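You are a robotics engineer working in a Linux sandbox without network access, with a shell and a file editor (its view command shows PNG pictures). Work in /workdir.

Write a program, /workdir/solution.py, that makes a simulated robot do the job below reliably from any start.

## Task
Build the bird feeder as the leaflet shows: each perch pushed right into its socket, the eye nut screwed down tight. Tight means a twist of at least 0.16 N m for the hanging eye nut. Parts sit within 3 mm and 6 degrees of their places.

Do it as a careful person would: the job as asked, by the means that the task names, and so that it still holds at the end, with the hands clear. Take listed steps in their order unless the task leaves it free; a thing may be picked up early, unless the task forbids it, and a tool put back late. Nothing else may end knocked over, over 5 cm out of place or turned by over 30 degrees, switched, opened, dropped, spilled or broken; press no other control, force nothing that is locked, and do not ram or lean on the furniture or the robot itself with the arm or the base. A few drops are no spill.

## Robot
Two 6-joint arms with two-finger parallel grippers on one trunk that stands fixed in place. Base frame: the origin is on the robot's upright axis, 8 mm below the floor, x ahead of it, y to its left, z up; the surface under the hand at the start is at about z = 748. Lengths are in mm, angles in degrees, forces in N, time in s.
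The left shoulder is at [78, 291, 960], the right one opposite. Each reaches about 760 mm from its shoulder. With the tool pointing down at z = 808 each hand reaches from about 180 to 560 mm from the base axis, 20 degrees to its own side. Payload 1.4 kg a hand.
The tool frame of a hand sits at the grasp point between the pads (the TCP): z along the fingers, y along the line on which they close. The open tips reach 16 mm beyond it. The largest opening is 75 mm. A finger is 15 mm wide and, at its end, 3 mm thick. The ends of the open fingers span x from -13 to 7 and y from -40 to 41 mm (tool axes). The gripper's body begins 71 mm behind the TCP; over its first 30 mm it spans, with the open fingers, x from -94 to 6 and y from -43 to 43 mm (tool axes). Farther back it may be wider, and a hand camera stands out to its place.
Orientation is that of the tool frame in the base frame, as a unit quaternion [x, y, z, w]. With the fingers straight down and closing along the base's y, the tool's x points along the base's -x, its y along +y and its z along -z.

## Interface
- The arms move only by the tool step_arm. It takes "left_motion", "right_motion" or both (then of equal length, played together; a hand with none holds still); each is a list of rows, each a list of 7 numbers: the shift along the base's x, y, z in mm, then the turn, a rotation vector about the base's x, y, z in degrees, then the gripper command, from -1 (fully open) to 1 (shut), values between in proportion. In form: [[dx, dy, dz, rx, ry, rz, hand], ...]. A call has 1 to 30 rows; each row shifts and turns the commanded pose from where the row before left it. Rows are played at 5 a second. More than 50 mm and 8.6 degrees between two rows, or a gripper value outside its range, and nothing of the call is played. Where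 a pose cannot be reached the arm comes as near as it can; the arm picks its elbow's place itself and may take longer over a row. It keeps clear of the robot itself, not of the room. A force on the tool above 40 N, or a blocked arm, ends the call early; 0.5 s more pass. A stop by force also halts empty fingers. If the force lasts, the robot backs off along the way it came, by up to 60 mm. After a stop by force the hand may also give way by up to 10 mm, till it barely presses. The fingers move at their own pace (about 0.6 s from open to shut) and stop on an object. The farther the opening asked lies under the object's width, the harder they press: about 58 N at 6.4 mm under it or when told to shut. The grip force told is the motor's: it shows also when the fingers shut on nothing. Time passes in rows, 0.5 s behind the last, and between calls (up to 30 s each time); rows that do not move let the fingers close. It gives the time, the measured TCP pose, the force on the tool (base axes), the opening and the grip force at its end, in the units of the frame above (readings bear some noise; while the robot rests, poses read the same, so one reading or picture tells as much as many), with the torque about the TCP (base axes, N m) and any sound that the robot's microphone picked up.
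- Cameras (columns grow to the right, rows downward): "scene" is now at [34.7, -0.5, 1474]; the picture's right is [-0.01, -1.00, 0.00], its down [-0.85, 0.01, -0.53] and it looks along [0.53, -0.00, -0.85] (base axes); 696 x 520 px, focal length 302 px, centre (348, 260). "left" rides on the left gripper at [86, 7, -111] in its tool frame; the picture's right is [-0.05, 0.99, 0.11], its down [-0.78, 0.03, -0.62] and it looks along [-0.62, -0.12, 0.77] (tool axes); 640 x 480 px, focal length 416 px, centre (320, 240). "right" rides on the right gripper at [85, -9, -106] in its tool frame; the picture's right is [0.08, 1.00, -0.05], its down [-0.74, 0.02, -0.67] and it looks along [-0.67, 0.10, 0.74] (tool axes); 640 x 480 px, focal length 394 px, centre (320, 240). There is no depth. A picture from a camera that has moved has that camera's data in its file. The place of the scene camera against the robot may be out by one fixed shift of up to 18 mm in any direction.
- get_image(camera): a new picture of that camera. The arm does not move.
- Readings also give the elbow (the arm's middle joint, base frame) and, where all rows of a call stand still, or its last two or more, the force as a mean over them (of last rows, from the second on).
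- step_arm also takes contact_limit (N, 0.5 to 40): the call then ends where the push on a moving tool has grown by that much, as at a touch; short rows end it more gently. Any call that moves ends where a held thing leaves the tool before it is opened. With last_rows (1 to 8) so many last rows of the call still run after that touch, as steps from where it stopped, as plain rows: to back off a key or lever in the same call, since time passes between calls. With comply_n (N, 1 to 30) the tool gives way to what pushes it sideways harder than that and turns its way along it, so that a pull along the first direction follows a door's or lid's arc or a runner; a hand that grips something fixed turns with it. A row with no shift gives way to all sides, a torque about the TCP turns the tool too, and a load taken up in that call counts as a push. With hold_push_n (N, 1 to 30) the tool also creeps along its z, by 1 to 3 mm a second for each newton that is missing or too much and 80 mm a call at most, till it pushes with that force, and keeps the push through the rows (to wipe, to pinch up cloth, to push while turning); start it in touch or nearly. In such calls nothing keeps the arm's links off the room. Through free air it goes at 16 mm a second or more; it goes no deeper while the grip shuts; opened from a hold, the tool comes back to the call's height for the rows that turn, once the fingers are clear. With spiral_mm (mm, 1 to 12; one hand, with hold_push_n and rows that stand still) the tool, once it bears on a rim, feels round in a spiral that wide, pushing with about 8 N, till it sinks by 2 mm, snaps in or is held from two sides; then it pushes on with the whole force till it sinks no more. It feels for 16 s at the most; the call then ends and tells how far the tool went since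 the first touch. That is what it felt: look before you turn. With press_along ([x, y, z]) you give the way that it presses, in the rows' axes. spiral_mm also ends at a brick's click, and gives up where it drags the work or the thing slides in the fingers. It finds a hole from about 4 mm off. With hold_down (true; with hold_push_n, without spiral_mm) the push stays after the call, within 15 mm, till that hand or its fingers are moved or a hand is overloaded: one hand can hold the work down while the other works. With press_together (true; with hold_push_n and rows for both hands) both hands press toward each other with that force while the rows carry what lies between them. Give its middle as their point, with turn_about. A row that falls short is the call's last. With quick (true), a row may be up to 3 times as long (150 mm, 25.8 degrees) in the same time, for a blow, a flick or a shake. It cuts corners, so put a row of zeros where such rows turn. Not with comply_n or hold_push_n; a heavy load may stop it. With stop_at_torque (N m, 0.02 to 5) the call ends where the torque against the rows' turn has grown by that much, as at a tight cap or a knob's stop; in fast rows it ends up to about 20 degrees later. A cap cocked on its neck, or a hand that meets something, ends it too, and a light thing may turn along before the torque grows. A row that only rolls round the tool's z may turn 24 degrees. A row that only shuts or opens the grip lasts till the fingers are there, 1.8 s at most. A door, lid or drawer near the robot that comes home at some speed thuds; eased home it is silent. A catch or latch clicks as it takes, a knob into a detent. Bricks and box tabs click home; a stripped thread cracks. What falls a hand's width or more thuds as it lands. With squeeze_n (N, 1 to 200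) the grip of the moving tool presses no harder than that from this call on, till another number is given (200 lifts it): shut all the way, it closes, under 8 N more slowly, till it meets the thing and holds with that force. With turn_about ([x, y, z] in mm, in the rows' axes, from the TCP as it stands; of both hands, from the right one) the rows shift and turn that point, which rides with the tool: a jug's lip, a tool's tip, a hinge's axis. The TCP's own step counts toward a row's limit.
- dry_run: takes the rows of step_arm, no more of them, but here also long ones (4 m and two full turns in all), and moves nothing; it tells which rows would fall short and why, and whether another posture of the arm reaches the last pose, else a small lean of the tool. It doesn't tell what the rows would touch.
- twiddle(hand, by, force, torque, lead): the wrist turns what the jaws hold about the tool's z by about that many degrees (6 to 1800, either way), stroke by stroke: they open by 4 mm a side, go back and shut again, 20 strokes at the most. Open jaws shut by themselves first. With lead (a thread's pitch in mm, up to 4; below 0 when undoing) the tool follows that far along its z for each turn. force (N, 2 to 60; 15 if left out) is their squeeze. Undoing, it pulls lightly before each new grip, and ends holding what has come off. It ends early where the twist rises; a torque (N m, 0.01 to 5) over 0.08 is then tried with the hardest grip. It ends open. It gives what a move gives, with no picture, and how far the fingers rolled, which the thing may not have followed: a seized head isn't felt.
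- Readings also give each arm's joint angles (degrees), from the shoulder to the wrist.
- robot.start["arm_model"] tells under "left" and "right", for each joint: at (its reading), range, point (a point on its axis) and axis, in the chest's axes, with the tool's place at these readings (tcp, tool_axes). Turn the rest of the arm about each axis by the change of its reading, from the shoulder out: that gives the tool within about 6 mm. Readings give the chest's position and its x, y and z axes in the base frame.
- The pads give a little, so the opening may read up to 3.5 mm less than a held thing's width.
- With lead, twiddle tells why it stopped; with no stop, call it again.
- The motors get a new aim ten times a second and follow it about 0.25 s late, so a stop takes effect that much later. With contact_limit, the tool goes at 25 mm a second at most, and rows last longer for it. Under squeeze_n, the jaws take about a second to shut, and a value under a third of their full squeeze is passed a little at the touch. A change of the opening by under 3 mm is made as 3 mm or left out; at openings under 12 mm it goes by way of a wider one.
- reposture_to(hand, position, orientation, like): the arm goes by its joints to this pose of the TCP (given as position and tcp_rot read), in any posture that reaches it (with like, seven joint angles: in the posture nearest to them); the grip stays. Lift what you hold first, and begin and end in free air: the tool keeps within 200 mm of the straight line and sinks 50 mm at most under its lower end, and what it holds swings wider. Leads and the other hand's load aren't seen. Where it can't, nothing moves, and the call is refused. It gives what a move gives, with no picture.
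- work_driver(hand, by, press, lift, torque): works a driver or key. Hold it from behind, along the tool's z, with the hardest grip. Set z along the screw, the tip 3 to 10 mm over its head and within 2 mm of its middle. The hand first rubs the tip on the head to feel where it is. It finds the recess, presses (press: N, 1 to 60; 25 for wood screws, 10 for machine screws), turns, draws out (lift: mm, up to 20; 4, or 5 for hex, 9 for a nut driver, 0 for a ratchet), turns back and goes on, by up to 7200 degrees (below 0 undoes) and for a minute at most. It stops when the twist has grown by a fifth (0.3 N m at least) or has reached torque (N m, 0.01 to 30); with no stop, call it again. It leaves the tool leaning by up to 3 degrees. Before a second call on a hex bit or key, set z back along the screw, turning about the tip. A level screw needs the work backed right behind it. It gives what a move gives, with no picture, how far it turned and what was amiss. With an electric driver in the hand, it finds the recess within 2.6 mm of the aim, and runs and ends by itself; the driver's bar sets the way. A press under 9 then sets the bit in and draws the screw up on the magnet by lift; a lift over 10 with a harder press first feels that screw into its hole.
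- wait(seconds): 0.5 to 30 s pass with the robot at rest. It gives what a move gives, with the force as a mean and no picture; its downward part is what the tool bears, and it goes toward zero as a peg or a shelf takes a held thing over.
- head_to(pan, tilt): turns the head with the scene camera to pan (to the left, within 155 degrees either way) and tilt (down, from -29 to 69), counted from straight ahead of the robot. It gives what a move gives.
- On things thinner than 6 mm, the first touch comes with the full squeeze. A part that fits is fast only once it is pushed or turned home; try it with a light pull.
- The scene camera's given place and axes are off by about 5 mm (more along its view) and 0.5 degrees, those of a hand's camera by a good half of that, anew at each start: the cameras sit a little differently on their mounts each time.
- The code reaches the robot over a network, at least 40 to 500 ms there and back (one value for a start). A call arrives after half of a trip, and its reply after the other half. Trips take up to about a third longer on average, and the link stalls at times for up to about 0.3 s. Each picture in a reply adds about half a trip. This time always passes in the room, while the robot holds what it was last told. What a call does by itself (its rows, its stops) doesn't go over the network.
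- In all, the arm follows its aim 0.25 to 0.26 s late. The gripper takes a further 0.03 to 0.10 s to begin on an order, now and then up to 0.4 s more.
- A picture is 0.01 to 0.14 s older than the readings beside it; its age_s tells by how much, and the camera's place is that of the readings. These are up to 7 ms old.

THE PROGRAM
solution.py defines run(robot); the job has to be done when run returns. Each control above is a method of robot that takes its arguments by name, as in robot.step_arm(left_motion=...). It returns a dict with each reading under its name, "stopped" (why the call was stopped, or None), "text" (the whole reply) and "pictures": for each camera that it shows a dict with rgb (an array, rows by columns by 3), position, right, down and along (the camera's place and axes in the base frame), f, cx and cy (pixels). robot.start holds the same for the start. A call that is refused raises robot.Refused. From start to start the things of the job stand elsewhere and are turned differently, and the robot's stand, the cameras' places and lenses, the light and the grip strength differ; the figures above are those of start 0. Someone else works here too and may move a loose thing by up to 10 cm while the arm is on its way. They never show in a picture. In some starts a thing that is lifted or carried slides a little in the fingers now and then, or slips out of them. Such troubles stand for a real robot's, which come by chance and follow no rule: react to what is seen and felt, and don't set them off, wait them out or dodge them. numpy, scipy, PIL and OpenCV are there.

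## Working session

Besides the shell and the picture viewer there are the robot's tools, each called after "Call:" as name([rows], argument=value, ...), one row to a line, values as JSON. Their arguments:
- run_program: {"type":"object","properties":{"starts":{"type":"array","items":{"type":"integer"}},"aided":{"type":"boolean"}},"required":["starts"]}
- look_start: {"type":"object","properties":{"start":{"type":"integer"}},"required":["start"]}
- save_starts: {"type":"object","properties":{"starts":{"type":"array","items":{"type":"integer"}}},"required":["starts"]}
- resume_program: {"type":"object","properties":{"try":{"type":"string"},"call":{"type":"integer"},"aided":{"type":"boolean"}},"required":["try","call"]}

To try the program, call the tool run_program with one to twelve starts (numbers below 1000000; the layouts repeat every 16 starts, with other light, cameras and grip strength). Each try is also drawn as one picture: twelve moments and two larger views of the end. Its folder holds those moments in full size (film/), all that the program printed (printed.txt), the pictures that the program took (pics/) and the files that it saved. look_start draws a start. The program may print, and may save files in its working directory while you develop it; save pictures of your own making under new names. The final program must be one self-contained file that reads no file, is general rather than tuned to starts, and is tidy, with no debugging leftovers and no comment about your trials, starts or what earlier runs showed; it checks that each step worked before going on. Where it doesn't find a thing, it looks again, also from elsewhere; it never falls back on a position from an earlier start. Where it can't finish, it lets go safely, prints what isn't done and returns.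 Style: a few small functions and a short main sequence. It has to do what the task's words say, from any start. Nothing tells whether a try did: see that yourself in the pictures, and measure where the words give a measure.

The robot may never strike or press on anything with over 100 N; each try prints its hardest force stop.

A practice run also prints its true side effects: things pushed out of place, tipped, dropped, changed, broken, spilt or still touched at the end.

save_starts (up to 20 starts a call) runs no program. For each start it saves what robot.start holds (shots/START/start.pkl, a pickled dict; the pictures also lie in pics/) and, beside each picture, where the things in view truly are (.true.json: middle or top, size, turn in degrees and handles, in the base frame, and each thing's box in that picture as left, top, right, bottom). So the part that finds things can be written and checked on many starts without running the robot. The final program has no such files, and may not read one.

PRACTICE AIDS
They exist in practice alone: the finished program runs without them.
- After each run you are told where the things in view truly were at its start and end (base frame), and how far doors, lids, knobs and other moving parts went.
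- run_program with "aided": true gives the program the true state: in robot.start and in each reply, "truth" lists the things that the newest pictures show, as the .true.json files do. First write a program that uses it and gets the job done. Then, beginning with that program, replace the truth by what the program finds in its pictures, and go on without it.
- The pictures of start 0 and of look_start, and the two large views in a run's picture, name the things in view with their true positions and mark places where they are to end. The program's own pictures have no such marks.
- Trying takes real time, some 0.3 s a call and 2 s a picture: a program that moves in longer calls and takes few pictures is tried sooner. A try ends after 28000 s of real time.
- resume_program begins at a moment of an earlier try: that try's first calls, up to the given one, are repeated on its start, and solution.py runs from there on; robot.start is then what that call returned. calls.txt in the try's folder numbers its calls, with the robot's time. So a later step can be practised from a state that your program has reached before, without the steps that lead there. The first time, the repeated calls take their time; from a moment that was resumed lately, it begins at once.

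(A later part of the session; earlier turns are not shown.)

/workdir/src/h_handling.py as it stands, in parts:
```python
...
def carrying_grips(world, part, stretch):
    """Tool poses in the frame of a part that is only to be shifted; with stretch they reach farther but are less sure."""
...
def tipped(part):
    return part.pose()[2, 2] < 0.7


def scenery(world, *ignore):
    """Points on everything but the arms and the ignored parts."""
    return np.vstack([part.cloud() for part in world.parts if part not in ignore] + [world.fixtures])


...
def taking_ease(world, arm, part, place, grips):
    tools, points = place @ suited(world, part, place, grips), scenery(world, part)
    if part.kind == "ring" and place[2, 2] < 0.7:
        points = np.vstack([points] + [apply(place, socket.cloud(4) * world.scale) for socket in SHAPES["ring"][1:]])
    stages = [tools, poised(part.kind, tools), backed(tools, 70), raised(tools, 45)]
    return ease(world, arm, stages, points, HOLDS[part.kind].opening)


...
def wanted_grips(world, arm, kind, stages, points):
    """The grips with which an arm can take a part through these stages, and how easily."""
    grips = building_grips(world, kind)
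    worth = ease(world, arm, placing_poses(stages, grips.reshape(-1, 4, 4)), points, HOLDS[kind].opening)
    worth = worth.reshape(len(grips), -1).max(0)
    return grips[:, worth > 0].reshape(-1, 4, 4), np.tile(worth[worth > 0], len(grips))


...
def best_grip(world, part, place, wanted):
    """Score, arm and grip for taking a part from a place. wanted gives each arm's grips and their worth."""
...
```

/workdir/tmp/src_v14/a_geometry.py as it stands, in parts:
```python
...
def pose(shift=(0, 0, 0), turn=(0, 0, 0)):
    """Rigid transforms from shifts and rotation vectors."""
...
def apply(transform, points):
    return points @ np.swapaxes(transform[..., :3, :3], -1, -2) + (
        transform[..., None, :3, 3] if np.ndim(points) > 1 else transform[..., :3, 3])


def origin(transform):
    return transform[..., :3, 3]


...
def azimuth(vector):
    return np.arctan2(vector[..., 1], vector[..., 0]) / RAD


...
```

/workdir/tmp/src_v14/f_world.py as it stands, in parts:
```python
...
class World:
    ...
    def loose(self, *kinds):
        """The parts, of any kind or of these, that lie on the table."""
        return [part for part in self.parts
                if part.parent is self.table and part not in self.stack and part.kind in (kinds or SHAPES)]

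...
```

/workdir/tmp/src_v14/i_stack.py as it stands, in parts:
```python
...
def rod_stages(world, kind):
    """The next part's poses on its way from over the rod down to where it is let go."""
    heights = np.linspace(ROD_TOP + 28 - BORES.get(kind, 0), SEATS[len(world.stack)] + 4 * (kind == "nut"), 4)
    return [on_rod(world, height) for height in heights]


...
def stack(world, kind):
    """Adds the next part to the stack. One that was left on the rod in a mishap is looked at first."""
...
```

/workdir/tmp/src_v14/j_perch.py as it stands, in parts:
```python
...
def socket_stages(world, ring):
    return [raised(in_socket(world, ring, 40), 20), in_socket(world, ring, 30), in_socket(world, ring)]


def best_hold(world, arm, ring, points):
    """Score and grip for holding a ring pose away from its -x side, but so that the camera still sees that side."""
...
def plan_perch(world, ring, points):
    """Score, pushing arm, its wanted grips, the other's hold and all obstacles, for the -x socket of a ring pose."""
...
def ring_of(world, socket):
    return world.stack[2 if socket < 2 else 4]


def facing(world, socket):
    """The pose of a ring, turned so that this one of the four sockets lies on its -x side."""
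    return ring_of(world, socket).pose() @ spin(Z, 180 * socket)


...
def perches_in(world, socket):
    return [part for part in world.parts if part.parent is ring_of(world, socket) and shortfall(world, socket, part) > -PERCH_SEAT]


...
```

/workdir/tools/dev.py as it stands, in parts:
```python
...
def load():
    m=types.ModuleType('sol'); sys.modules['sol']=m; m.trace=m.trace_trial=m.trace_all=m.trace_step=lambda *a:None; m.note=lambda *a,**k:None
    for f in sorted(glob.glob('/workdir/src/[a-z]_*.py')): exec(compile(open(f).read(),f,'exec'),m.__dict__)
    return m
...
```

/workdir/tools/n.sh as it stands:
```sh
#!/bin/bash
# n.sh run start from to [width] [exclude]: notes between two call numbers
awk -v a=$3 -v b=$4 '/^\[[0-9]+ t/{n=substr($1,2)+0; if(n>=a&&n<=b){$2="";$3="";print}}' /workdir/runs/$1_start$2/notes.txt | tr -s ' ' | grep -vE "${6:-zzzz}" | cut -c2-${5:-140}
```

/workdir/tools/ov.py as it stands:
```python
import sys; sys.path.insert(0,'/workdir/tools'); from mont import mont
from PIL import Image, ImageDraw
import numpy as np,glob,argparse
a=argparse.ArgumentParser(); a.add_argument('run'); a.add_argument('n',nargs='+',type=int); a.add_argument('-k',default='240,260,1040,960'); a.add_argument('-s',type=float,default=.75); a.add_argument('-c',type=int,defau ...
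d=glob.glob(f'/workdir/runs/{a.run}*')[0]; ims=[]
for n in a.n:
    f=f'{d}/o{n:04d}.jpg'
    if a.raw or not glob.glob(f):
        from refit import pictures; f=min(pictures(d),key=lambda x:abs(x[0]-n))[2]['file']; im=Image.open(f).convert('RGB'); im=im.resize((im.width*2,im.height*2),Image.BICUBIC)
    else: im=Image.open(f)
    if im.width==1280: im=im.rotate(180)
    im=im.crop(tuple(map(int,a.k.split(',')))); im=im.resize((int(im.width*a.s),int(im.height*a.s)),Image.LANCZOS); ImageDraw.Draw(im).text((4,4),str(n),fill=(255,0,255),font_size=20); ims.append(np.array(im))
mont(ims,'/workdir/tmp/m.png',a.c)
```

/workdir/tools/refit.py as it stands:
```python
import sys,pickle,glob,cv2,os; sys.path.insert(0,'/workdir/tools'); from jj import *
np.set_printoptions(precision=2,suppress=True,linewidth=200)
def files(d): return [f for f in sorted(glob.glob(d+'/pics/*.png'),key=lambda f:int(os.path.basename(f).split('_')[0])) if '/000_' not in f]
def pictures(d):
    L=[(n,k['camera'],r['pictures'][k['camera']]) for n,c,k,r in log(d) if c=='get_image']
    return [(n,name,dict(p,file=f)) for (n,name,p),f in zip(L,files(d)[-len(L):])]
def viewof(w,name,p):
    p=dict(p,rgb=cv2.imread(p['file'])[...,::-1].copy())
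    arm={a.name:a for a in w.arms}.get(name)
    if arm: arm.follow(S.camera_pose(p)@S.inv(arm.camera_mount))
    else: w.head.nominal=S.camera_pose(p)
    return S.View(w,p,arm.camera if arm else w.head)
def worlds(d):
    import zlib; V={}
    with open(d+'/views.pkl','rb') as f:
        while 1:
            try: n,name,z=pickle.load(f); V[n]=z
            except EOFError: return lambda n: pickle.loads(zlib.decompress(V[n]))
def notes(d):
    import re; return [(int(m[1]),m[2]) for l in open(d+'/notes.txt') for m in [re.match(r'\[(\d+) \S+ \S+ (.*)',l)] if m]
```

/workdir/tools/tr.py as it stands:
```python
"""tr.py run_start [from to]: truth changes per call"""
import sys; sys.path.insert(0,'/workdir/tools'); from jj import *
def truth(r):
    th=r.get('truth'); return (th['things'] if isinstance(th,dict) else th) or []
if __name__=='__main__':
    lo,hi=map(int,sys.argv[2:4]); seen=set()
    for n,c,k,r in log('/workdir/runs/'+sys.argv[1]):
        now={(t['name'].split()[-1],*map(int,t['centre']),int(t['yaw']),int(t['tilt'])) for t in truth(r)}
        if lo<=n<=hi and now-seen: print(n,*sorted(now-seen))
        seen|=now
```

View /workdir/tmp/m.png

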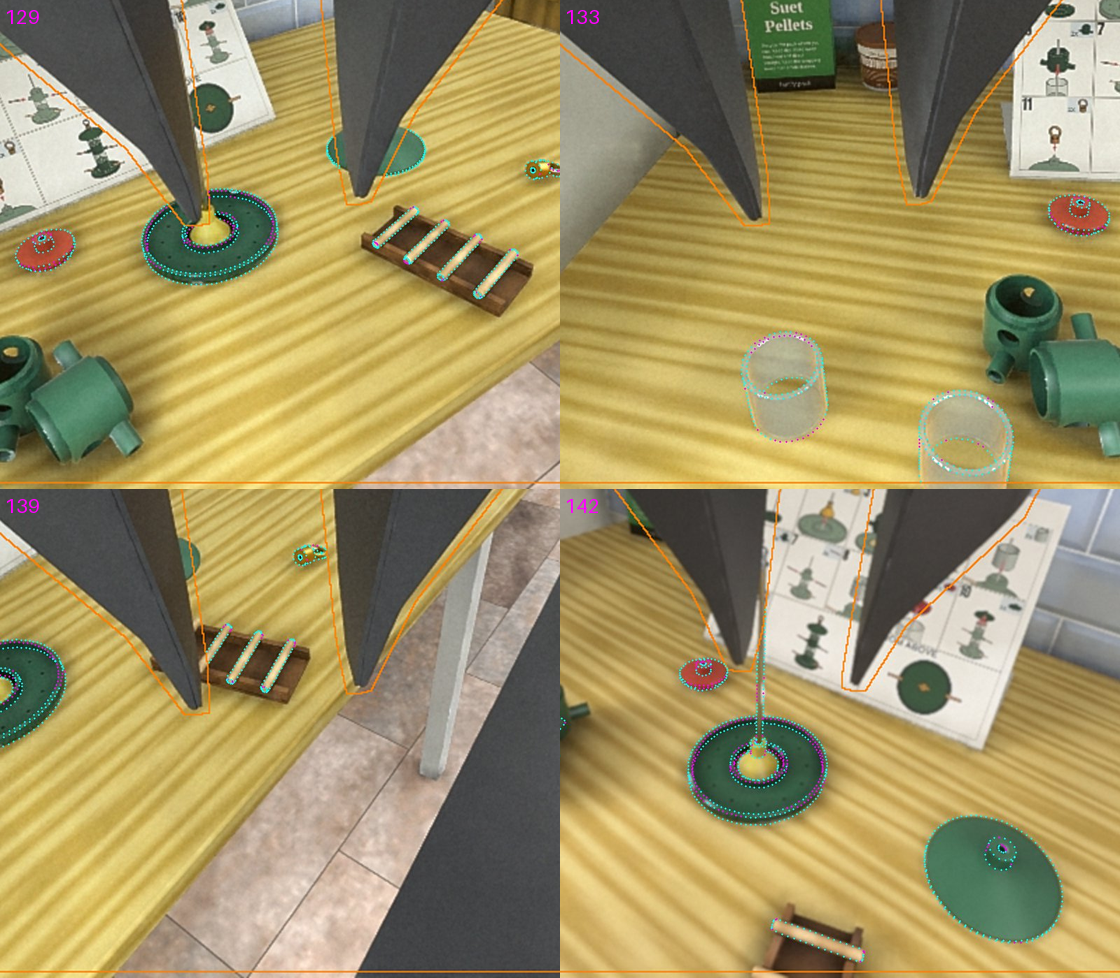

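```bash
cd /workdir && export OMP_NUM_THREADS=1 PYTHONPATH=$PYTHONPATH:/workdir:/workdir/tools; cat src/b_shapes.py | sed -n 1,143p; cat > tmp/q.py <<'E'
from refit import *
for d,n in (('runs/049_start171',148),('runs/049_start175',134)):
    W=worlds(d)
    for k in range(n,n+6):
        try: w=W(k); break
        except KeyError: pass
    print(d,k,w.scale,w.retries)
    for p in w.loose('ring'):
        print(S.origin(p.pose()),S.tipped(p),S.azimuth(p.pose()[:3,2]),S.azimuth(p.pose()[:3,0]),S.norm(S.origin(p.pose()-w.stack[0].pose())))
        for st in (0,1,1.3):
            g=S.carrying_grips(w,p,st)
            for a in w.arms:
                e=S.taking_ease(w,a,p,p.pose(),g); t=p.pose()@g[e.argmax()]
                print('  ',st,a.name,e.max().round(1),(e>0).sum(),t[:3,2],t[:3,1])
        stages=S.rod_stages(w,'ring'); pts=S.scenery(w,p)
        print('  direct',S.best_grip(w,p,p.pose(),{a:S.wanted_grips(w,a,'ring',stages,pts) for a in w.arms})[0])
E
python tmp/q.py
```

```text
# ---------------------------------------------------------------- shapes

class Solid:
    """A body of revolution, given by its (radius, height) outline."""

    def __init__(self, outline, frame=np.eye(4)):
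        self.outline, self.frame = np.array(outline, float), frame
        self.low, (self.radius, self.high) = self.outline[:, 1].min() - 1, self.outline.max(0) + 1
        section = np.zeros((int(4 * (self.high - self.low)) + 2, int(4 * self.radius) + 2), np.uint8)
        cv2.fillPoly(section, [np.rint(4 * (self.outline - (0, self.low))).astype(np.int32)], 1)
        self.section = cv2.erode(section, np.ones((3, 3), np.uint8))

    def revolve(self, planar, angles):
        """(radius, height) vectors turned to the given angles, in the part's axes."""
        radius, height, angles = np.broadcast_arrays(*np.transpose(planar), angles)
        return np.c_[radius * np.cos(angles), radius * np.sin(angles), height] @ self.frame[:3, :3].T

    def cloud(self, step=9):
        """Points all over the surface."""
        points = []
        for a, b in zip(self.outline, np.roll(self.outline, -1, 0)):
            for corner in np.linspace(a, b, int(norm(b - a) / step) + 1, endpoint=False):
                count = int(2 * np.pi * corner[0] / step) + 3
                points.append(self.revolve(corner, np.arange(count) * 2 * np.pi / count))
        return np.vstack(points) + origin(self.frame)

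    def hides(self, points, eye):
        """Which of the points this solid hides from the eye."""
        points, eye = apply(inv(self.frame), points), apply(inv(self.frame), eye)
        rays = unit(eye - points) + 1e-9
        a, b = (rays[:, :2] ** 2).sum(1), (points[:, :2] * rays[:, :2]).sum(1)
        root = np.sqrt(np.maximum(b * b - a * ((points[:, :2] ** 2).sum(1) - self.radius ** 2), 0))
        caps = np.sort((np.array([self.low, self.high]) - points[:, 2:]) / rays[:, 2:])
        near = np.maximum(np.maximum((-b - root) / a, caps[:, 0]), 0.3)
        far = np.minimum(np.minimum((-b + root) / a, caps[:, 1]), norm(eye - points, axis=1))
        hit = far > near
        depths = near[hit, None] + (far - near)[hit, None] * np.linspace(0, 1, 60) ** 1.5
        samples = points[hit, None] + depths[..., None] * rays[hit, None]
        rows = np.rint(4 * (samples[..., 2] - self.low)).astype(int)
        hit[hit] = self.section[rows, np.rint(4 * norm(samples[..., :2], axis=2)).astype(int)].any(1)
        return hit

    def edges(self, eye, step):
        """Rows of point, tangent, outward normal and 1 (silhouette) or 0 (crease) seen from the eye."""
        eye = apply(inv(self.frame), eye)
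        reach, bearing = np.hypot(*eye[:2]) + 1e-9, np.arctan2(eye[1], eye[0])
        sides = np.roll(self.outline, -1, 0) - self.outline
        normals = unit(sides[:, ::-1] * (1, -1))
        rows = []
        for i, (radius, height) in enumerate(self.outline):
            angles = np.linspace(0, 2 * np.pi, max(12, int(2 * np.pi * radius / step)), endpoint=False)
            before, after = (n[0] * (reach * np.cos(angles - bearing) - radius) + n[1] * (eye[2] - height) > 0
                             for n in (normals[i - 1], normals[i]))
            silhouette = (before != after) & (sides[i - 1] @ normals[i] > 0)
            keep = (silhouette | before & after & (normals[i - 1] @ normals[i] < 0.8)) & (radius > 0)
            rows.append(np.c_[self.revolve((radius, height), angles), self.revolve((1, 0), angles + np.pi / 2),
                              self.revolve(normals[i - 1] + normals[i], angles), silhouette][keep])
            graze = (radius - normals[i, 1] * (eye[2] - height) / max(normals[i, 0], 1e-6)) / reach
            count = int(norm(sides[i]) / step + 0.7)
            if normals[i, 0] > 0.05 and abs(graze) < 1 and count:
                along = self.outline[i] + np.outer((np.arange(count) + 0.5) / count, sides[i])
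                for angle in bearing + np.arccos(graze) * np.array([1, -1]):
                    angles = np.full(count, angle)
                    rows.append(np.c_[self.revolve(along, angles), self.revolve(unit(sides[i]), angles),
                                      self.revolve(normals[i], angles), np.ones(count)])
        rows = np.vstack(rows)
        rows[:, :3] += origin(self.frame)
        return rows


# The kit at nominal size; the true size is estimated as one common scale.
ROD_TOP, SOCKET_HEIGHT, SOCKET_MOUTH, SOCKET_FLOOR, PERCH_HALF, EYE_HEIGHT = 245.3, 15.7, 48, 30, 35, 28.5
REST_HEIGHT = 15.7
SOCKET = [(0, 28.6), (7.7, 28.6), (7.7, SOCKET_MOUTH), (5.5, SOCKET_MOUTH), (4.2, 46.1),
          (4.2, SOCKET_FLOOR), (0, SOCKET_FLOOR)]
EYE = [(13 + 3.1 * np.cos(a), 3.1 * np.sin(a)) for a in np.arange(0, 360, 36) * RAD]
SHAPES = {
    "base": [Solid([(0, 0), (68.8, 0), (69.7, 0.8), (69.7, 11.4), (65.9, 11.4), (65.9, 3.9), (28.7, 3.9),
                    (28.7, 10.9), (25.3, 10.9), (25.3, 3.9), (0, 3.9)]),
             Solid([(0, 3.9), (3, 3.9), (3, 228), (2.7, 228.5), (2.7, ROD_TOP - 1.2), (1.7, ROD_TOP), (0, ROD_TOP)])],
    "cone": [Solid([(3.6, 0), (20.5, 0), (20.5, 3), (7.4, 20), (7.4, 34.8), (3.6, 34.8)])],
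    "ring": [Solid([(21.8, 0), (23.9, 0), (25, 1), (25, 6.6), (28.8, 6.6), (28.8, 50.8), (25, 50.8), (25, 56.4),
                    (23.9, 57.9), (21.8, 57.9)]),
             Solid(SOCKET, pose(SOCKET_HEIGHT * Z, 90 * Y)), Solid(SOCKET, pose(SOCKET_HEIGHT * Z, -90 * Y))],
    "tube": [Solid([(25.6, 0), (28.9, 0), (28.9, 49.5), (25.6, 49.5)])],
    "lid": [Solid([(3.4, 0), (23.3, 0), (24.1, 0.6), (24.1, 7.2), (28.8, 7.2), (28.8, 11.4), (8.8, 11.9),
                   (8.8, 23.7), (3.4, 23.7)])],
    "roof": [Solid([(3.5, 19.9), (57, 0), (59.9, 0), (59.9, 2.6), (11.3, 21.8), (11.3, 35.4), (3.5, 35.4)])],
    "perch": [Solid([(0, -PERCH_HALF), (3, -PERCH_HALF), (4, -33.3), (4, 33.3), (3, PERCH_HALF), (0, PERCH_HALF)],
                    spin(Y, 90))],
    "nut": [Solid([(2.8, 0), (9.8, 0), (9.8, 16.3), (0, 16.3), (0, 12), (2.8, 12)]),
            Solid(EYE, pose(EYE_HEIGHT * Z, 90 * X))],
}
CLOUDS = {kind: thinned(np.vstack([solid.cloud() for solid in solids]), 5) for kind, solids in SHAPES.items()}


class Hull:
    """A convex piece of the robot, or of what it carries."""

    def __init__(self, *points):
        hull = ConvexHull(np.vstack(points))
        self.corners = hull.points[hull.vertices]
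        self.planes = np.unique(hull.equations.round(3), axis=0).astype(np.float32)
        faces = hull.points[hull.simplices]
        self.cloud = thinned(np.linspace(faces, np.roll(faces, 1, 1), 16).reshape(-1, 3), 20)

    def distance(self, frames, points):
        """A lower bound on the distance to the points, for the piece in each of the frames."""
        reach = apply(frames, self.corners)
        near = points[((points > reach.min((0, 1)) - 60) & (points < reach.max((0, 1)) + 60)).all(1)]
        planes = self.planes @ inv(frames).astype(np.float32)
        gaps = planes @ np.c_[near, np.ones(len(near))].T.astype(np.float32)
        return gaps.max(1).min(1, initial=60)

    def hides(self, points, eye):
        """Which of the points this piece hides from the eye."""
        samples = np.linspace(points, eye, 60)[2:]
        return ((samples @ self.planes[:, :3].T + self.planes[:, 3]).max(2) < 0.3).any(0)


def finger_edges():
    """Edge rows, as a solid gives them, for the wide open fingers in the hand's own camera."""
    corners = [(-42, 39.6, -23.9), (-9.8, 38, 13), (-4.2, 38, 16), (5, 38, 16), (6.2, 40.6, 15.5), (5.7, 45.9, -11.5), (5.7, 57, -38)]
    points = subdivided(corners, (24, 3, 6, 2, 12, 14))
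    rows = np.c_[points, np.gradient(points, axis=0), points - points.mean(0), np.ones(len(points))]
    return np.vstack([rows, rows * ([1, -1, 1] * 3 + [1])])


LOADS = {kind: Hull(box(*np.transpose([cloud.min(0), cloud.max(0)])) * 1.03) for kind, cloud in CLOUDS.items()}
KNUCKLE = [(6, 0, -15), (6, 9, -15), (-34, 0, -15), (-34, 4, -15), (-24, 11, -15), (-8, 11, -15)]
FINGER = [Hull(box((-4.5, 5.5), (0, 3), [16]), box([-10], (0, 3), [13]), KNUCKLE),
          Hull(KNUCKLE, box([6], (0, 24), (-50, -66)), box((-64, -28), (0, 37), [-52]), box((-94, -28), (0, 37), [-66]))]
PALM = [Hull(box((-94, 6), (-43, 43), (-65, -101))), Hull(box((-78, -10), (-34, 34), (-101, -200)))]
LENS = Hull(box((-14, 14), (-14, 14), (-27, 2)))
BOOM = Hull(box([-15], (-12, 12), (-115, -140)), box([95], (-20, 20), (-120, -135)))
UPPER_ARM = Hull(box((-40, 40), (-45, 45), (80, 300)))
FOREARM = Hull(box((-95, 35), (-45, 45), (-35, 60)), box((-95, -25), (-45, 45), [280]))
WRIST = Hull(box((-65, 45), (-40, 40), (-30, 110)))
PLATFORM = np.vstack([box([165], np.arange(-470, 471, 20), np.arange(755, 896, 20)),
                      box([85, 105, 125, 145], np.arange(-470, 471, 20), [895]),
                      box([60], (-40, 0, 40), np.arange(910, 1400, 30))])


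runs/049_start171 148 0.9984121924639355 2
[465.39 185.29 762.24] True 98.60345524894859 -171.4259472488863 202.7114044927769
   0 left -0.6 0 [ 0.72 -0.67 -0.2 ] [-0.31 -0.05 -0.95]
   0 right -0.2 0 [ 0.66  0.48 -0.57] [0.61 0.09 0.78]
   1 left -0.4 0 [ 0.72 -0.67 -0.2 ] [-0.31 -0.05 -0.95]
   1 right -0.6 0 [ 0.66  0.48 -0.57] [0.61 0.09 0.78]
   1.3 left -0.3 0 [ 0.72 -0.67 -0.2 ] [-0.31 -0.05 -0.95]
   1.3 right -0.7 0 [ 0.66  0.48 -0.57] [0.61 0.09 0.78]
  direct 0
[512.34 249.92 733.67] False 59.08177088327011 153.66361074944072 232.85026459980043
   0 left 12.8 43 [ 0.31  0.14 -0.94] [-0.4   0.92 -0.  ]
   0 right -0.1 0 [ 0.51  0.7  -0.5 ] [-0.81  0.59 -0.  ]
   1 left 12.8 94 [ 0.31  0.14 -0.94] [-0.4   0.92 -0.  ]
   1 right 9.4 28 [ 0.63  0.6  -0.48] [-0.69  0.72 -0.  ]
   1.3 left 12.8 105 [ 0.31  0.14 -0.94] [-0.4   0.92 -0.  ]
   1.3 right 10.0 36 [ 0.63  0.6  -0.48] [-0.69  0.72 -0.  ]
  direct 5.883509747472376
runs/049_start175 134 1.0554807982015237 2
[454.8  573.63 744.48] False 103.32644936092792 43.88017302519811 390.914432031827
   0 left 12.8 59 [ 0.15  0.31 -0.94] [-0.9   0.44 -0.  ]
   0 right -228.9 0 [ 0.4   0.81 -0.44] [-0.9   0.44 -0.  ]
   1 left 12.8 133 [ 0.15  0.31 -0.94] [-0.9   0.44 -0.  ]
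   1 right -213.4 0 [ 0.41  0.83 -0.39] [-0.9   0.44 -0.  ]
   1.3 left 12.8 145 [ 0.15  0.31 -0.94] [-0.9   0.44 -0.  ]
   1.3 right -210.8 0 [ 0.41  0.83 -0.39] [-0.9   0.44 -0.  ]
  direct 5.535825874032903
[448.13 484.   775.26] True 50.59473437710952 140.5987890640421 306.4568651445922
   0 left -0.1 0 [ 0.95 -0.29 -0.14] [ 0.12 -0.1   0.99]
   0 right -205.1 0 [-0.47  0.87 -0.18] [ 0.15 -0.12 -0.98]
   1 left -0.9 0 [-0.21  0.66 -0.72] [-0.6   0.49  0.63]
   1 right -205.9 0 [-0.47  0.87 -0.18] [ 0.15 -0.12 -0.98]
   1.3 left -1.9 0 [-0.11  0.57 -0.81] [-0.68  0.56  0.48]
   1.3 right -206.2 0 [-0.47  0.87 -0.18] [ 0.15 -0.12 -0.98]
  direct 0
```

```bash
cd /workdir && export OMP_NUM_THREADS=1 PYTHONPATH=$PYTHONPATH:/workdir:/workdir/tools; grep -E "PERCHED|PERCH |pushed|relaxed|TRUE UP|TURN|LINE" runs/049_start174/notes.txt | cut -c1-150 | head -50; tools/n.sh 049 174 596 626 170 | grep -v "seek"; python tools/tr.py 049_start174 590 640 | cut -c1-260 | head -20
```

```text
[30 t64 w116] LINE 100 [0 0 0 0 0 0 0 0 1 2 3 3 3 1 0 0 0 0]
[120 t249 w351] PERCH 0 3.79 right
[157 t331 w501] pushed [5.4  1.73 2.47] 12.0
[158 t333 w505] relaxed [2.54 1.84 0.94]
[166 t349 w528] PERCHED -0.12 101.62 0.59
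[166 t349 w528] PERCH 1 3.17 left
[207 t448 w692] pushed [ 4.85 -1.71  0.45] 12.0
[208 t449 w697] relaxed [ 3.33 -1.33 -0.07]
[216 t462 w718] PERCHED 1.11 100.36 0.55
[295 t622 w987] PERCH 2 12.61 right
[331 t708 w1213] pushed [4.51 1.19 2.15] 12.0
[332 t709 w1221] relaxed [2.28 0.21 0.  ]
[340 t722 w1259] PERCHED -0.6 100.63 0.85
[340 t722 w1259] PERCH 3 9.37 left
[388 t848 w1653] pushed [ 4.87 -2.11  0.66] 12.0
[389 t850 w1664] relaxed [ 3.13 -1.27  0.44]
[397 t862 w1711] PERCHED 0.01 100.55 0.69
[401 t872 w1726] TRUE UP 0.73
[724 t1622 w3211] TURN 90.61
[726 t1627 w3218] PERCHED -2.33 88.14 0.64
[728 t1633 w3225] PERCHED 0.0 88.57 0
[730 t1637 w3230] PERCHED -0.04 99.9 0.66
[732 t1640 w3234] PERCHED 0.37 97.5 1.07
[734 t1643 w3240] PERCHED 9.73 97.62 0.88
[736 t1652 w3249] PERCHED 5.58 97.83 0.94
[749 t1685 w3286] PERCHED 9.13 97.83 0.91
[751 t1696 w3296] PERCHED 5.38 97.88 0.96
[764 t1726 w3328] PERCHED 8.99 97.87 0.9
[767 t1737 w3337] PERCHED 5.93 97.53 0.95
[781 t1774 w3374] PERCHED 9.93 97.9 0.86
[784 t1783 w3384] PERCHED 6.55 98.05 0.97
[798 t1817 w3421] PERCHED 8.91 98.43 0.91
[801 t1828 w3432] PERCHED 4.05 98.21 0.84
[814 t1859 w3467] PERCHED 9.79 97.87 0.93
[817 t1872 w3479] PERCHED 5.79 97.52 0.93
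596 settle [ 0.76 -1.26 -1.03 -0.28 0.08 -0.17]
597 settle [ 0.73 -0.43 1.56 0.15 -0.07 -0.05]
599 look598 right base:.94/1 tube:1.00/1! lid:.72/6 roof:.86/2
599 look599 left ring:.51/3 tube:.78/7 roof:.87/14
599 look598 right nut:.87/1
599 look599 left nut:.98/4
599 watch [-0.06 1.42 -1.11 0.98 -0.4 -1.61]
599 line up [ 1.05 -0.83 -2.91]
600 settle [ 0.21 -2.3 -4.39 -0.31 0.25 0.2 ]
601 settle [-0.01 -0.05 0.76 0.28 0.02 -0.19]
603 look602 right base:.93/3 tube:.95/17! lid:.75/11 roof:.82/2
603 look603 left ring:.51/5 tube:.77/2 roof:.90/3
603 look602 right nut:.85/1
603 look603 left nut:.98/2
603 watch [-0.11 1.56 -1.18 1.15 -0.2 -1.87]
603 line up [-0.93 0.49 -4.4 ]
604 settle [-0.48 -0.59 2.5 0.06 -0.04 0.01]
604 thrust 5.01
605 pressed 6.15
606 entered 4.92 [-0.23 0.2 -4.92]
608 look607 right base:.74/7 tube:.75/3 lid:.70/2 roof:.70/22
608 look608 left ring:.51/1 tube:.79/3 roof:.90/4
608 look607 right nut:.85/1
608 look608 left nut:.98/3
608 watch [-0.03 1.83 -1.27 1.52 -0.22 -2.14]
613 look612 left ring:.52/1 tube:.77/1 roof:.88/15
613 look613 right lid:.68/17 roof:.92/3
613 look612 left nut:.95/1
613 look613 right nut:.62/4
613 PLACED nut [ 0.07 -0.18 -2.1 ] 0.93 39.42
613 CHECKPOINT eye_nut call 613
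613 STEP tightening the nut
613 STROKES [ 11.21 54. -57.12 102. ]
619 look618 left roof:.95/2 nut:.76/15
619 look619 right
619 gap 4.36
620 settle [-0.37 1.24 1.35 0.12 -0.19 0.05]
621 STROKE 88.3 5.9
590 ('nut', 506, 245, 1050, 137, 2)
591 ('nut', 495, 255, 1042, 139, 0)
595 ('nut', 491, 260, 1017, 141, 0)
596 ('nut', 494, 259, 1019, 141, 1)
597 ('nut', 493, 259, 1016, 141, 0)
600 ('nut', 496, 259, 1023, 141, 1)
601 ('nut', 495, 258, 1017, 141, 0)
604 ('nut', 495, 259, 1008, 142, 0)
605 ('nut', 495, 259, 1008, 142, 1) ('ring', 493, 259, 872, -80, 0)
606 ('nut', 495, 258, 1008, 142, 1)
610 ('nut', 495, 259, 1003, 141, 0)
620 ('base', 494, 260, 867, -64, 0) ('lid', 494, 260, 948, -98, 0) ('nut', 494, 260, 1003, 83, 0) ('perch', 482, 323, 764, -80, 3) ('perch', 484, 332, 855, -85, 7) ('perch', 501, 197, 857, -83, 68) ('perch', 505, 198, 764, -79, 22) ('ring', 492, 261, 872, -82,
621 ('nut', 494, 260, 1004, 145, 0) ('perch', 482, 323, 764, -79, 3) ('perch', 484, 333, 855, -85, 7) ('ring', 493, 261, 778, -79, 0)
622 ('nut', 494, 260, 1003, 145, 0)
623 ('nut', 494, 261, 1003, 132, 0)
624 ('nut', 494, 261, 1004, 131, 0)
625 ('nut', 494, 260, 1003, 132, 0)
628 ('lid', 493, 259, 948, -98, 0) ('nut', 494, 260, 1003, 136, 0) ('roof', 494, 259, 960, -37, 0)
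630 ('nut', 493, 260, 1003, 136, 0)
631 ('nut', 493, 260, 1004, 136, 0)
```

```bash
cd /workdir && export OMP_NUM_THREADS=1 PYTHONPATH=$PYTHONPATH:/workdir:/workdir/tools; cat > tmp/q.py <<'E'
from refit import *
from tr import truth
d='runs/049_start174'
last=None
for n,c,k,r in log(d):
    if 380<=n<=622:
        T=[(*map(int,t['centre']),int(t['yaw']),int(t['tilt'])) for t in truth(r) if 'perch' in t['name'] and t['centre'][2]>840 and t['centre'][1]>290]
        if T and T!=last or n>608: print(n,c,{kk:(len(v) if isinstance(v,list) else v) for kk,v in k.items()},T, r.get('left_position'), r.get('right_position'),r.get('t'))
        last=T or last
E
python tmp/q.py; python tools/ov.py 049_start174 607 613 619 734 -s 0.7 -c 2
```

```text
380 step_arm {'left_motion': 3} [(480, 338, 859, -80, 1)] [477.2, 352.2, 868.1] [498.5, 258.4, 891.4] 834.1
385 step_arm {'left_motion': 3, 'right_motion': 3} [(479, 336, 859, -80, 1)] [476.8, 350.6, 868.0] [493.8, 260.5, 888.8] 840.8
386 step_arm {'left_motion': 5} [(482, 323, 859, -80, 1)] [479.5, 336.9, 867.9] [493.8, 260.5, 888.7] 842.5
390 step_arm {'left_motion': 3} [(483, 323, 859, -80, 1)] [479.9, 338.4, 868.0] [495.7, 260.4, 891.6] 850.9
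391 step_arm {'left_motion': 2} [(483, 323, 857, -81, 3)] [479.6, 338.1, 868.0] [495.7, 260.4, 891.6] 852.2
431 step_arm {'left_motion': 3} [(482, 323, 857, -81, 3)] [492.8, 260.2, 943.2] [419.9, 137.4, 1001.7] 955.0
432 step_arm {'left_motion': 30} [(483, 323, 857, -82, 3)] [492.6, 260.7, 939.0] [419.9, 137.4, 1001.7] 961.7
436 step_arm {'left_motion': 2} [(483, 323, 857, -81, 3)] [493.8, 259.9, 938.8] [419.9, 137.4, 1001.7] 967.3
460 step_arm {'left_motion': 30} [(483, 323, 857, -82, 3)] [489.4, 259.4, 1011.2] [433.0, 111.1, 1029.0] 1029.5
496 step_arm {'left_motion': 2, 'squeeze_n': 25} [(483, 322, 857, -81, 3)] [492.7, 257.7, 967.1] [40.5, -518.8, 1063.1] 1113.7
609 step_arm {'right_motion': 3} [(483, 322, 857, -81, 3)] [384.1, 351.9, 1073.1] [495.8, 250.2, 994.3] 1375.2
610 step_arm {'right_motion': 2} [(483, 322, 857, -81, 3)] [384.1, 351.9, 1073.1] [495.9, 250.1, 994.2] 1376.8
611 step_arm {'right_motion': 7} [(483, 322, 857, -81, 3)] [384.1, 351.9, 1073.1] [454.4, 196.9, 1011.1] 1379.0
612 get_image {'camera': 'left'} [(483, 322, 857, -81, 3)] None None None
613 get_image {'camera': 'right'} [(483, 322, 857, -81, 3)] None None None
614 step_arm {'right_motion': 30} [(483, 322, 857, -81, 3)] [384.2, 351.8, 1073.1] [114.7, -571.7, 1060.6] 1387.3
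615 step_arm {'right_motion': 3} [(483, 322, 857, -81, 3)] [384.1, 351.9, 1073.1] [41.5, -517.5, 1064.8] 1388.7
616 step_arm {'left_motion': 18} [(483, 322, 857, -81, 3)] [436.3, 229.0, 1028.3] [41.6, -517.6, 1064.8] 1393.1
617 step_arm {'right_motion': 2} [(483, 322, 857, -81, 3)] [436.3, 229.0, 1028.3] [41.0, -518.2, 1064.4] 1394.3
618 get_image {'camera': 'left'} [(483, 322, 857, -81, 3)] None None None
619 get_image {'camera': 'right'} [(483, 322, 857, -81, 3)] None None None
620 step_arm {'left_motion': 22} [(484, 332, 855, -85, 7)] [494.1, 260.3, 1012.7] [41.0, -518.2, 1064.4] 1400.4
621 step_arm {'left_motion': 2, 'squeeze_n': 20} [(484, 333, 855, -85, 7)] [493.8, 259.9, 1012.6] [41.0, -518.2, 1064.4] 1405.2
622 step_arm {'left_motion': 1} [(484, 333, 855, -85, 7)] [493.5, 260.4, 1012.1] [41.0, -518.2, 1064.4] 1406.1
```

View /workdir/tmp/m.png

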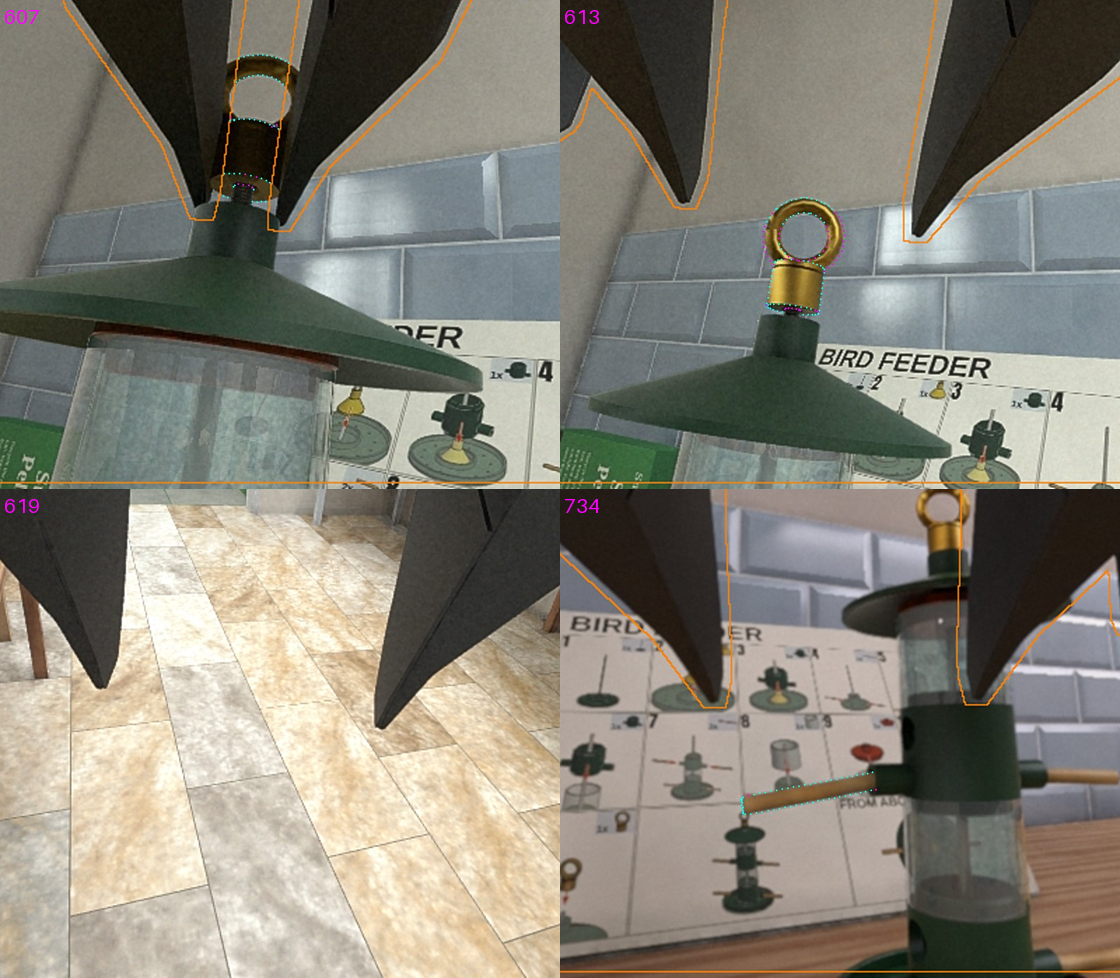

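```bash
cd /workdir && export OMP_NUM_THREADS=1 PYTHONPATH=$PYTHONPATH:/workdir:/workdir/tools; cat > tmp/q.py <<'E'
from refit import *
import sys
def lastworld(d):
    import zlib
    with open(d+'/views.pkl','rb') as f:
        while 1:
            try: n,name,z=pickle.load(f)
            except EOFError: return pickle.loads(zlib.decompress(z))
import os
os.makedirs('tmp/ends',exist_ok=True)
for d in sorted(glob.glob('runs/04[89]_*')):
    if not os.path.exists(d+'/notes.txt') or 'STEP checking perch 4' not in open(d+'/notes.txt').read(): continue
    w=lastworld(d); w.retries=0; pickle.dump(w,open('tmp/ends/'+os.path.basename(d)+'.pkl','wb')); out=[]
    for s in range(4):
        ring,begun=S.ring_of(w,s),S.perches_in(w,s); pts=S.scenery(w,ring,*begun)
        sc,arm,wanted,hold,crowd=S.plan_perch(w,S.facing(w,s),pts)
        tk=S.best_grip(w,begun[0],begun[0].pose(),wanted)[0] if sc>0 else 0
        holds=[S.best_hold(w,a,S.facing(w,s),pts)[0] for a in w.arms]
        crowd=np.vstack([pts,S.apply(S.facing(w,s),np.vstack([S.CLOUDS['ring'],S.MOUTH_GUARD])*w.scale)])
        alone=[S.wanted_grips(w,a,'perch',S.socket_stages(w,S.facing(w,s)),crowd)[1].max(initial=0) for a in w.arms]
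        out.append('%4.1f/%4.1f h%3.0f,%3.0f a%2.0f,%2.0f'%(sc,tk,*np.clip(holds,-9,99),*alone))
    print(d[-3:],' | '.join(out))
E
python tmp/q.py
```

```text
148  0.0/ 0.0 h -2, -6 a 2, 0 |  0.0/ 0.0 h -0, -5 a 0, 2 |  0.0/ 0.0 h -3, -9 a10, 0 |  0.0/ 0.0 h -1, -9 a 6,12
150  0.0/ 0.0 h -4, -8 a 0, 3 |  0.0/ 0.0 h -2, -6 a 1, 0 |  0.0/ 0.0 h -9, -8 a 6,13 |  0.0/ 0.0 h -7, -9 a12, 6
152  0.0/ 0.0 h -1, -9 a 1, 3 |  0.0/ 0.0 h -4, -8 a 1, 0 |  0.0/ 0.0 h -2, -0 a12,12 |  0.0/ 0.0 h -7, -8 a12, 6
155  0.0/ 0.0 h -8, -8 a 0, 2 |  0.0/ 0.0 h -7, -7 a 3, 0 |  0.0/ 0.0 h -9, -7 a 9,13 |  0.0/ 0.0 h -2, -9 a13,10
156  0.0/ 0.0 h -9, -1 a 0, 0 |  0.0/ 0.0 h -9, -1 a 2, 3 |  0.0/ 0.0 h -9, -9 a12,13 |  0.0/ 0.0 h -9, -3 a11, 4
157  0.0/ 0.0 h -9, -4 a 0, 3 |  0.0/ 0.0 h -4, -8 a 1, 0 |  0.0/ 0.0 h -9, -0 a 7,12 |  0.0/ 0.0 h -0, -9 a12, 6
158  0.0/ 0.0 h -9, -9 a 0, 2 |  0.0/ 0.0 h -9, -2 a 1, 0 |  0.0/ 0.0 h -9, -9 a 4,13 |  0.0/ 0.0 h -9, -2 a 9, 0
160  0.0/ 0.0 h -7, -7 a 0, 1 |  0.0/ 0.0 h -7, -7 a 3, 0 |  0.0/ 0.0 h -9, -9 a 6,12 |  0.0/ 0.0 h -9, -9 a12, 6
163  0.0/ 0.0 h -9, -9 a 2, 0 |  0.0/ 0.0 h -9, -1 a 0, 3 |  0.0/ 0.0 h -1, -9 a13, 8 |  0.0/ 0.0 h -9, -7 a 7,13
162  0.0/ 0.0 h -8, -9 a 1, 2 |  0.0/ 0.0 h -8, -0 a 2, 0 |  0.0/ 0.0 h -9, -9 a 2,13 |  0.0/ 0.0 h -9, -5 a 9, 3
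164  0.0/ 0.0 h -2, -6 a 2, 0 |  0.0/ 0.0 h -3, -8 a 0, 2 |  0.0/ 0.0 h -0, -9 a11, 1 |  0.0/ 0.0 h -3, -9 a 6,12
166  0.0/ 0.0 h -8, -8 a 0, 3 |  0.0/ 0.0 h -3, -5 a 1, 0 |  0.0/ 0.0 h -9, -8 a 3,13 |  0.0/ 0.0 h -7, -9 a12, 3
167  0.0/ 0.0 h -5, -0 a 0, 1 |  0.0/ 0.0 h -5, -0 a 2, 0 |  0.0/ 0.0 h -2, -1 a 6, 9 |  0.0/ 0.0 h -7, -9 a13, 6
168  0.0/ 0.0 h -9, -9 a 1, 2 |  0.0/ 0.0 h -9, -2 a 3, 0 |  0.0/ 0.0 h -9, -9 a11,12 |  0.0/ 0.0 h -1, -9 a12, 7
169  0.0/ 0.0 h -8, -8 a 3, 0 |  0.0/ 0.0 h -2, -2 a 0, 2 |  0.0/ 0.0 h -1, -2 a13, 6 |  0.0/ 0.0 h -1, -8 a12,13
170  0.0/ 0.0 h -2, -1 a 0, 0 |  0.0/ 0.0 h -2, -5 a 2, 0 |  0.0/ 0.0 h -9, -8 a 6,13 |  0.0/ 0.0 h -2, -9 a 9, 6
172  0.0/ 0.0 h -8, -2 a 1, 2 |  0.0/ 0.0 h -8, -1 a 3, 0 |  0.0/ 0.0 h -9, -9 a 7,12 |  0.0/ 0.0 h -9, -2 a12, 6
173  0.0/ 0.0 h -9, -2 a 0, 1 |  0.0/ 0.0 h -2, -8 a 2, 0 |  0.0/ 0.0 h -9, -4 a 6,12 |  0.0/ 0.0 h -1, -9 a11, 7
174  0.0/ 0.0 h -9, -9 a 0, 3 |  0.0/ 0.0 h -9, -8 a 2, 0 |  0.0/ 0.0 h -9, -9 a 4,13 |  0.0/ 0.0 h -9, -2 a12, 0
175  0.0/ 0.0 h -4, -3 a 0, 3 |  0.0/ 0.0 h -1, -1 a 1, 0 |  0.0/ 0.0 h -1, -1 a12, 9 |  0.0/ 0.0 h -9, -2 a 7,13
```

```bash
cd /workdir; diff -rq tmp/src_v14 src; ls tmp/exp_*.py; cat tools/dev.py
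```

```text
tmp/exp_full.py
tmp/exp_nut.py
tmp/exp_survey.py
tmp/exp_tip.py
"""development loader: executes src/*.py into one module 'sol' (picklable)"""
import sys,glob,types,pickle,os
def source(upto='z'):
    return ''.join(open(f).read() for f in sorted(glob.glob('/workdir/src/[a-z]_*.py')) if os.path.basename(f)[0]<=upto)
def load():
    m=types.ModuleType('sol'); sys.modules['sol']=m; m.trace=m.trace_trial=m.trace_all=m.trace_step=lambda *a:None; m.note=lambda *a,**k:None
    for f in sorted(glob.glob('/workdir/src/[a-z]_*.py')): exec(compile(open(f).read(),f,'exec'),m.__dict__)
    return m
KIND={'feeder base':'base','seed cone':'cone','port ring':'ring','seed tube':'tube','tube lid':'lid','rain roof':'roof','wooden perch':'perch','hanging eye nut':'nut'}
ORDER=['base','roof','ring','lid','cone','tube','nut','perch']
def things(start):
    import json; seen={}
    for c in('scene','left','right'):
        for t in json.load(open(f'/workdir/shots/{start}/pics/000_{c}.true.json'))['things']: seen[t['name'],tuple(t['centre'])]=t
    return list(seen.values())
def seed(S,w,th,noise=0,sig=3):
    import numpy as np
    base=[t for t in th if t['name']=='feeder base'][0]; s=base['size'][2]/247; z0=base['foot_top_z'][0]; dz=w.level-z0
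    for k in ORDER:
        for t in th:
            if KIND.get(t['name'])!=k: continue
            c=np.array(t['centre'],float)+[*w.rng.normal(size=2)*noise,dz]; sp=[sig,sig,.05,.02,.02,0]
            T=S.pose([*c[:2],w.level],(0,0,t['yaw']))
            if k=='ring': sp[5]=5
            if k=='perch': T=S.pose(c,(0,0,t['yaw'])); sp=[sig,sig,1.5,0,.5,4]
            if k=='nut': T=S.pose(c,(0,0,t['yaw']))@S.spin(S.X,106)@S.slide(S.Z,-22*s); sp=[sig,1,sig,3,6,3]
            w.parts.append(S.Part(w,k,T,sp))
def overlay(S,view,part,rows,im=None,k=2):
    import cv2,numpy as np
    if im is None:
        im=view.rgb.copy(); e=cv2.morphologyEx(np.isfinite(view.robot_depth).astype(np.uint8),cv2.MORPH_GRADIENT,np.ones((2,2),np.uint8)); im[e>0]=(255,128,0)
        im=cv2.resize(im,None,fx=k,fy=k,interpolation=cv2.INTER_CUBIC)
    if part is not None and len(rows):
        px,n,_=view.outline(part,rows); d,_,t=view.match(part,rows,2)
        for u,a,b in zip(px,d,t): cv2.circle(im,tuple(np.rint((u+.5)*k-.5).astype(int)),1,(0,255,255) if abs(a)<1 and b>.3 else (255,0,255),-1)
    return im
def dots(view,px,ok,im=None,k=2):
    import cv2,numpy as np
    if im is None: im=overlay(None,view,None,[])
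    for u,a in zip(px,ok): cv2.circle(im,tuple(np.rint((u+.5)*k-.5).astype(int)),1,(0,255,255) if a else (255,0,255),-1)
    return im
class Spy:
    """wraps the robot: numbers calls, logs replies"""
    def __init__(s,robot,n0=0): s.r=robot; s.start=robot.start; s.Refused=robot.Refused; s.n=n0; s.last=robot.start; s.t=0; s.truth={}; s.w0=__import__("time").time(); s.cap=6000
    def __getattr__(s,name):
        def f(**k):
            import time
            if time.time()-s.w0>s.cap: raise KeyboardInterrupt('dev cap')
            r=getattr(s.r,name)(**k); s.n+=1
            if 'left_position' in r: s.last=r; s.t=r.get('t',0)
            s.any=r
            with open('log.pkl','ab') as fh: pickle.dump((s.n,name,k,{a:(b if a!='pictures' else {c:{x:y for x,y in p.items() if x!='rgb'} for c,p in b.items()}) for a,b in r.items()}),fh)
            return r
        return f
def rig(S,robot,draw=True):
    import numpy as np,cv2,time
    np.set_printoptions(suppress=True,linewidth=200,precision=2)
    spy=Spy(robot); t0=time.time()
    def note(*a):
        with open('notes.txt','a') as fh: print(f'[{spy.n} t{spy.t:.0f} w{time.time()-t0:.0f}]',*[round(float(x),2) if isinstance(x,(float,np.floating)) else x for x in a],file=fh)
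    cur={}; note0=note
    def flush():
        for v,c in list(cur.items()):
            del cur[v]; note0(f'  look{v.n}',v.name,' '.join(c['txt']))
            if draw:
                im=None
                for part,(px,ok) in c['rows'].items(): im=dots(v,px,ok,im)
                if im is not None: cv2.imwrite(f'o{v.n:04d}.jpg',im[...,::-1],[1,85])
    def note(*a): flush(); note0(*a)
    last={}
    def trace(view,part,rows,share,sur):
        if part.kind=='hand': return note0('HAND',share,sur,part.belief.mean[part.camera.index])
        px,n,_=view.outline(part,rows); d,_,t=view.match(part,rows,2); last.setdefault((view.n,part),[]).append((share,sur,px,(abs(d)<1)&(t>.3)))
    def trace_all(view,shares,count):
        c=cur.setdefault(view,dict(txt=[],rows={}))
        for part,s in shares.items():
            L=last.get((view.n,part))
            if s is None or not L: continue
            share,sur,px,ok=min(L,key=lambda e:abs(e[0]-s)) if s else max(L,key=lambda e:e[0])
            c['txt'].append(f'{part.kind}:{share:.2f}/{sur:.0f}'.replace(':0.',':.')+'!'*(not s)); c['rows'][part]=px,ok
        for k in [k for k in last if k[0]<view.n-3]: del last[k]
    S.trace_all=trace_all; S.trace_step=lambda w,name:checkpoint(w,name.replace(' ','_'))
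    view0=S.World.view
    def view(w,arm=None):
        v=view0(w,arm); v.n,v.name=spy.n,arm.name if arm else 'scene'
        if draw:
            import zlib; w.robot=None
            with open('views.pkl','ab') as fh: pickle.dump((v.n,v.name,zlib.compress(pickle.dumps(w),1)),fh)
            w.robot=spy
        return v
    S.note,S.trace,S.World.view=note,trace,view
    return spy
def checkpoint(w,name,**extra):
    spy=w.robot; w.robot=None
    with open(f'ck_{name}.pkl','wb') as fh: pickle.dump((w,spy.n,extra),fh)
    w.robot=spy; sys.modules['sol'].note('CHECKPOINT',name,'call',spy.n)
def restore(spy,path):
    w,n,extra=pickle.load(open(path,'rb')); w.robot=spy; spy.n=n
    for a in w.arms:
        if not hasattr(a,'lag'): a.lag=sys.modules['sol'].Lag()
    return w,extra
def topdown(S,w,ghost=(),k=.45):
    """top view: x up, y left"""
    import cv2,numpy as np
    im=np.full((int(950*k),int(1500*k),3),255,np.uint8); f=lambda p:np.c_[(750-p[:,1])*k,(950-p[:,0])*k].astype(np.int32)
    for q in f(w.fixtures): cv2.circle(im,tuple(q),1,(150,150,150),-1)
    col=dict(base=(0,100,0),roof=(0,170,0),ring=(0,60,0),lid=(0,0,220),cone=(0,200,220),tube=(220,180,120),nut=(0,120,200),perch=(40,70,140))
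    for p in w.parts: cv2.fillConvexPoly(im,cv2.convexHull(f(p.cloud())),col[p.kind])
    for a,q,c in [(a,a.joints,(0,0,0)) for a in w.arms]+[(a,q,(255,0,255)) for a,q in ghost]:
        for h,fr in a.pieces(q,a.opening): cv2.polylines(im,[cv2.convexHull(f(S.apply(fr,h.corners)))],True,c,1)
    return im
```

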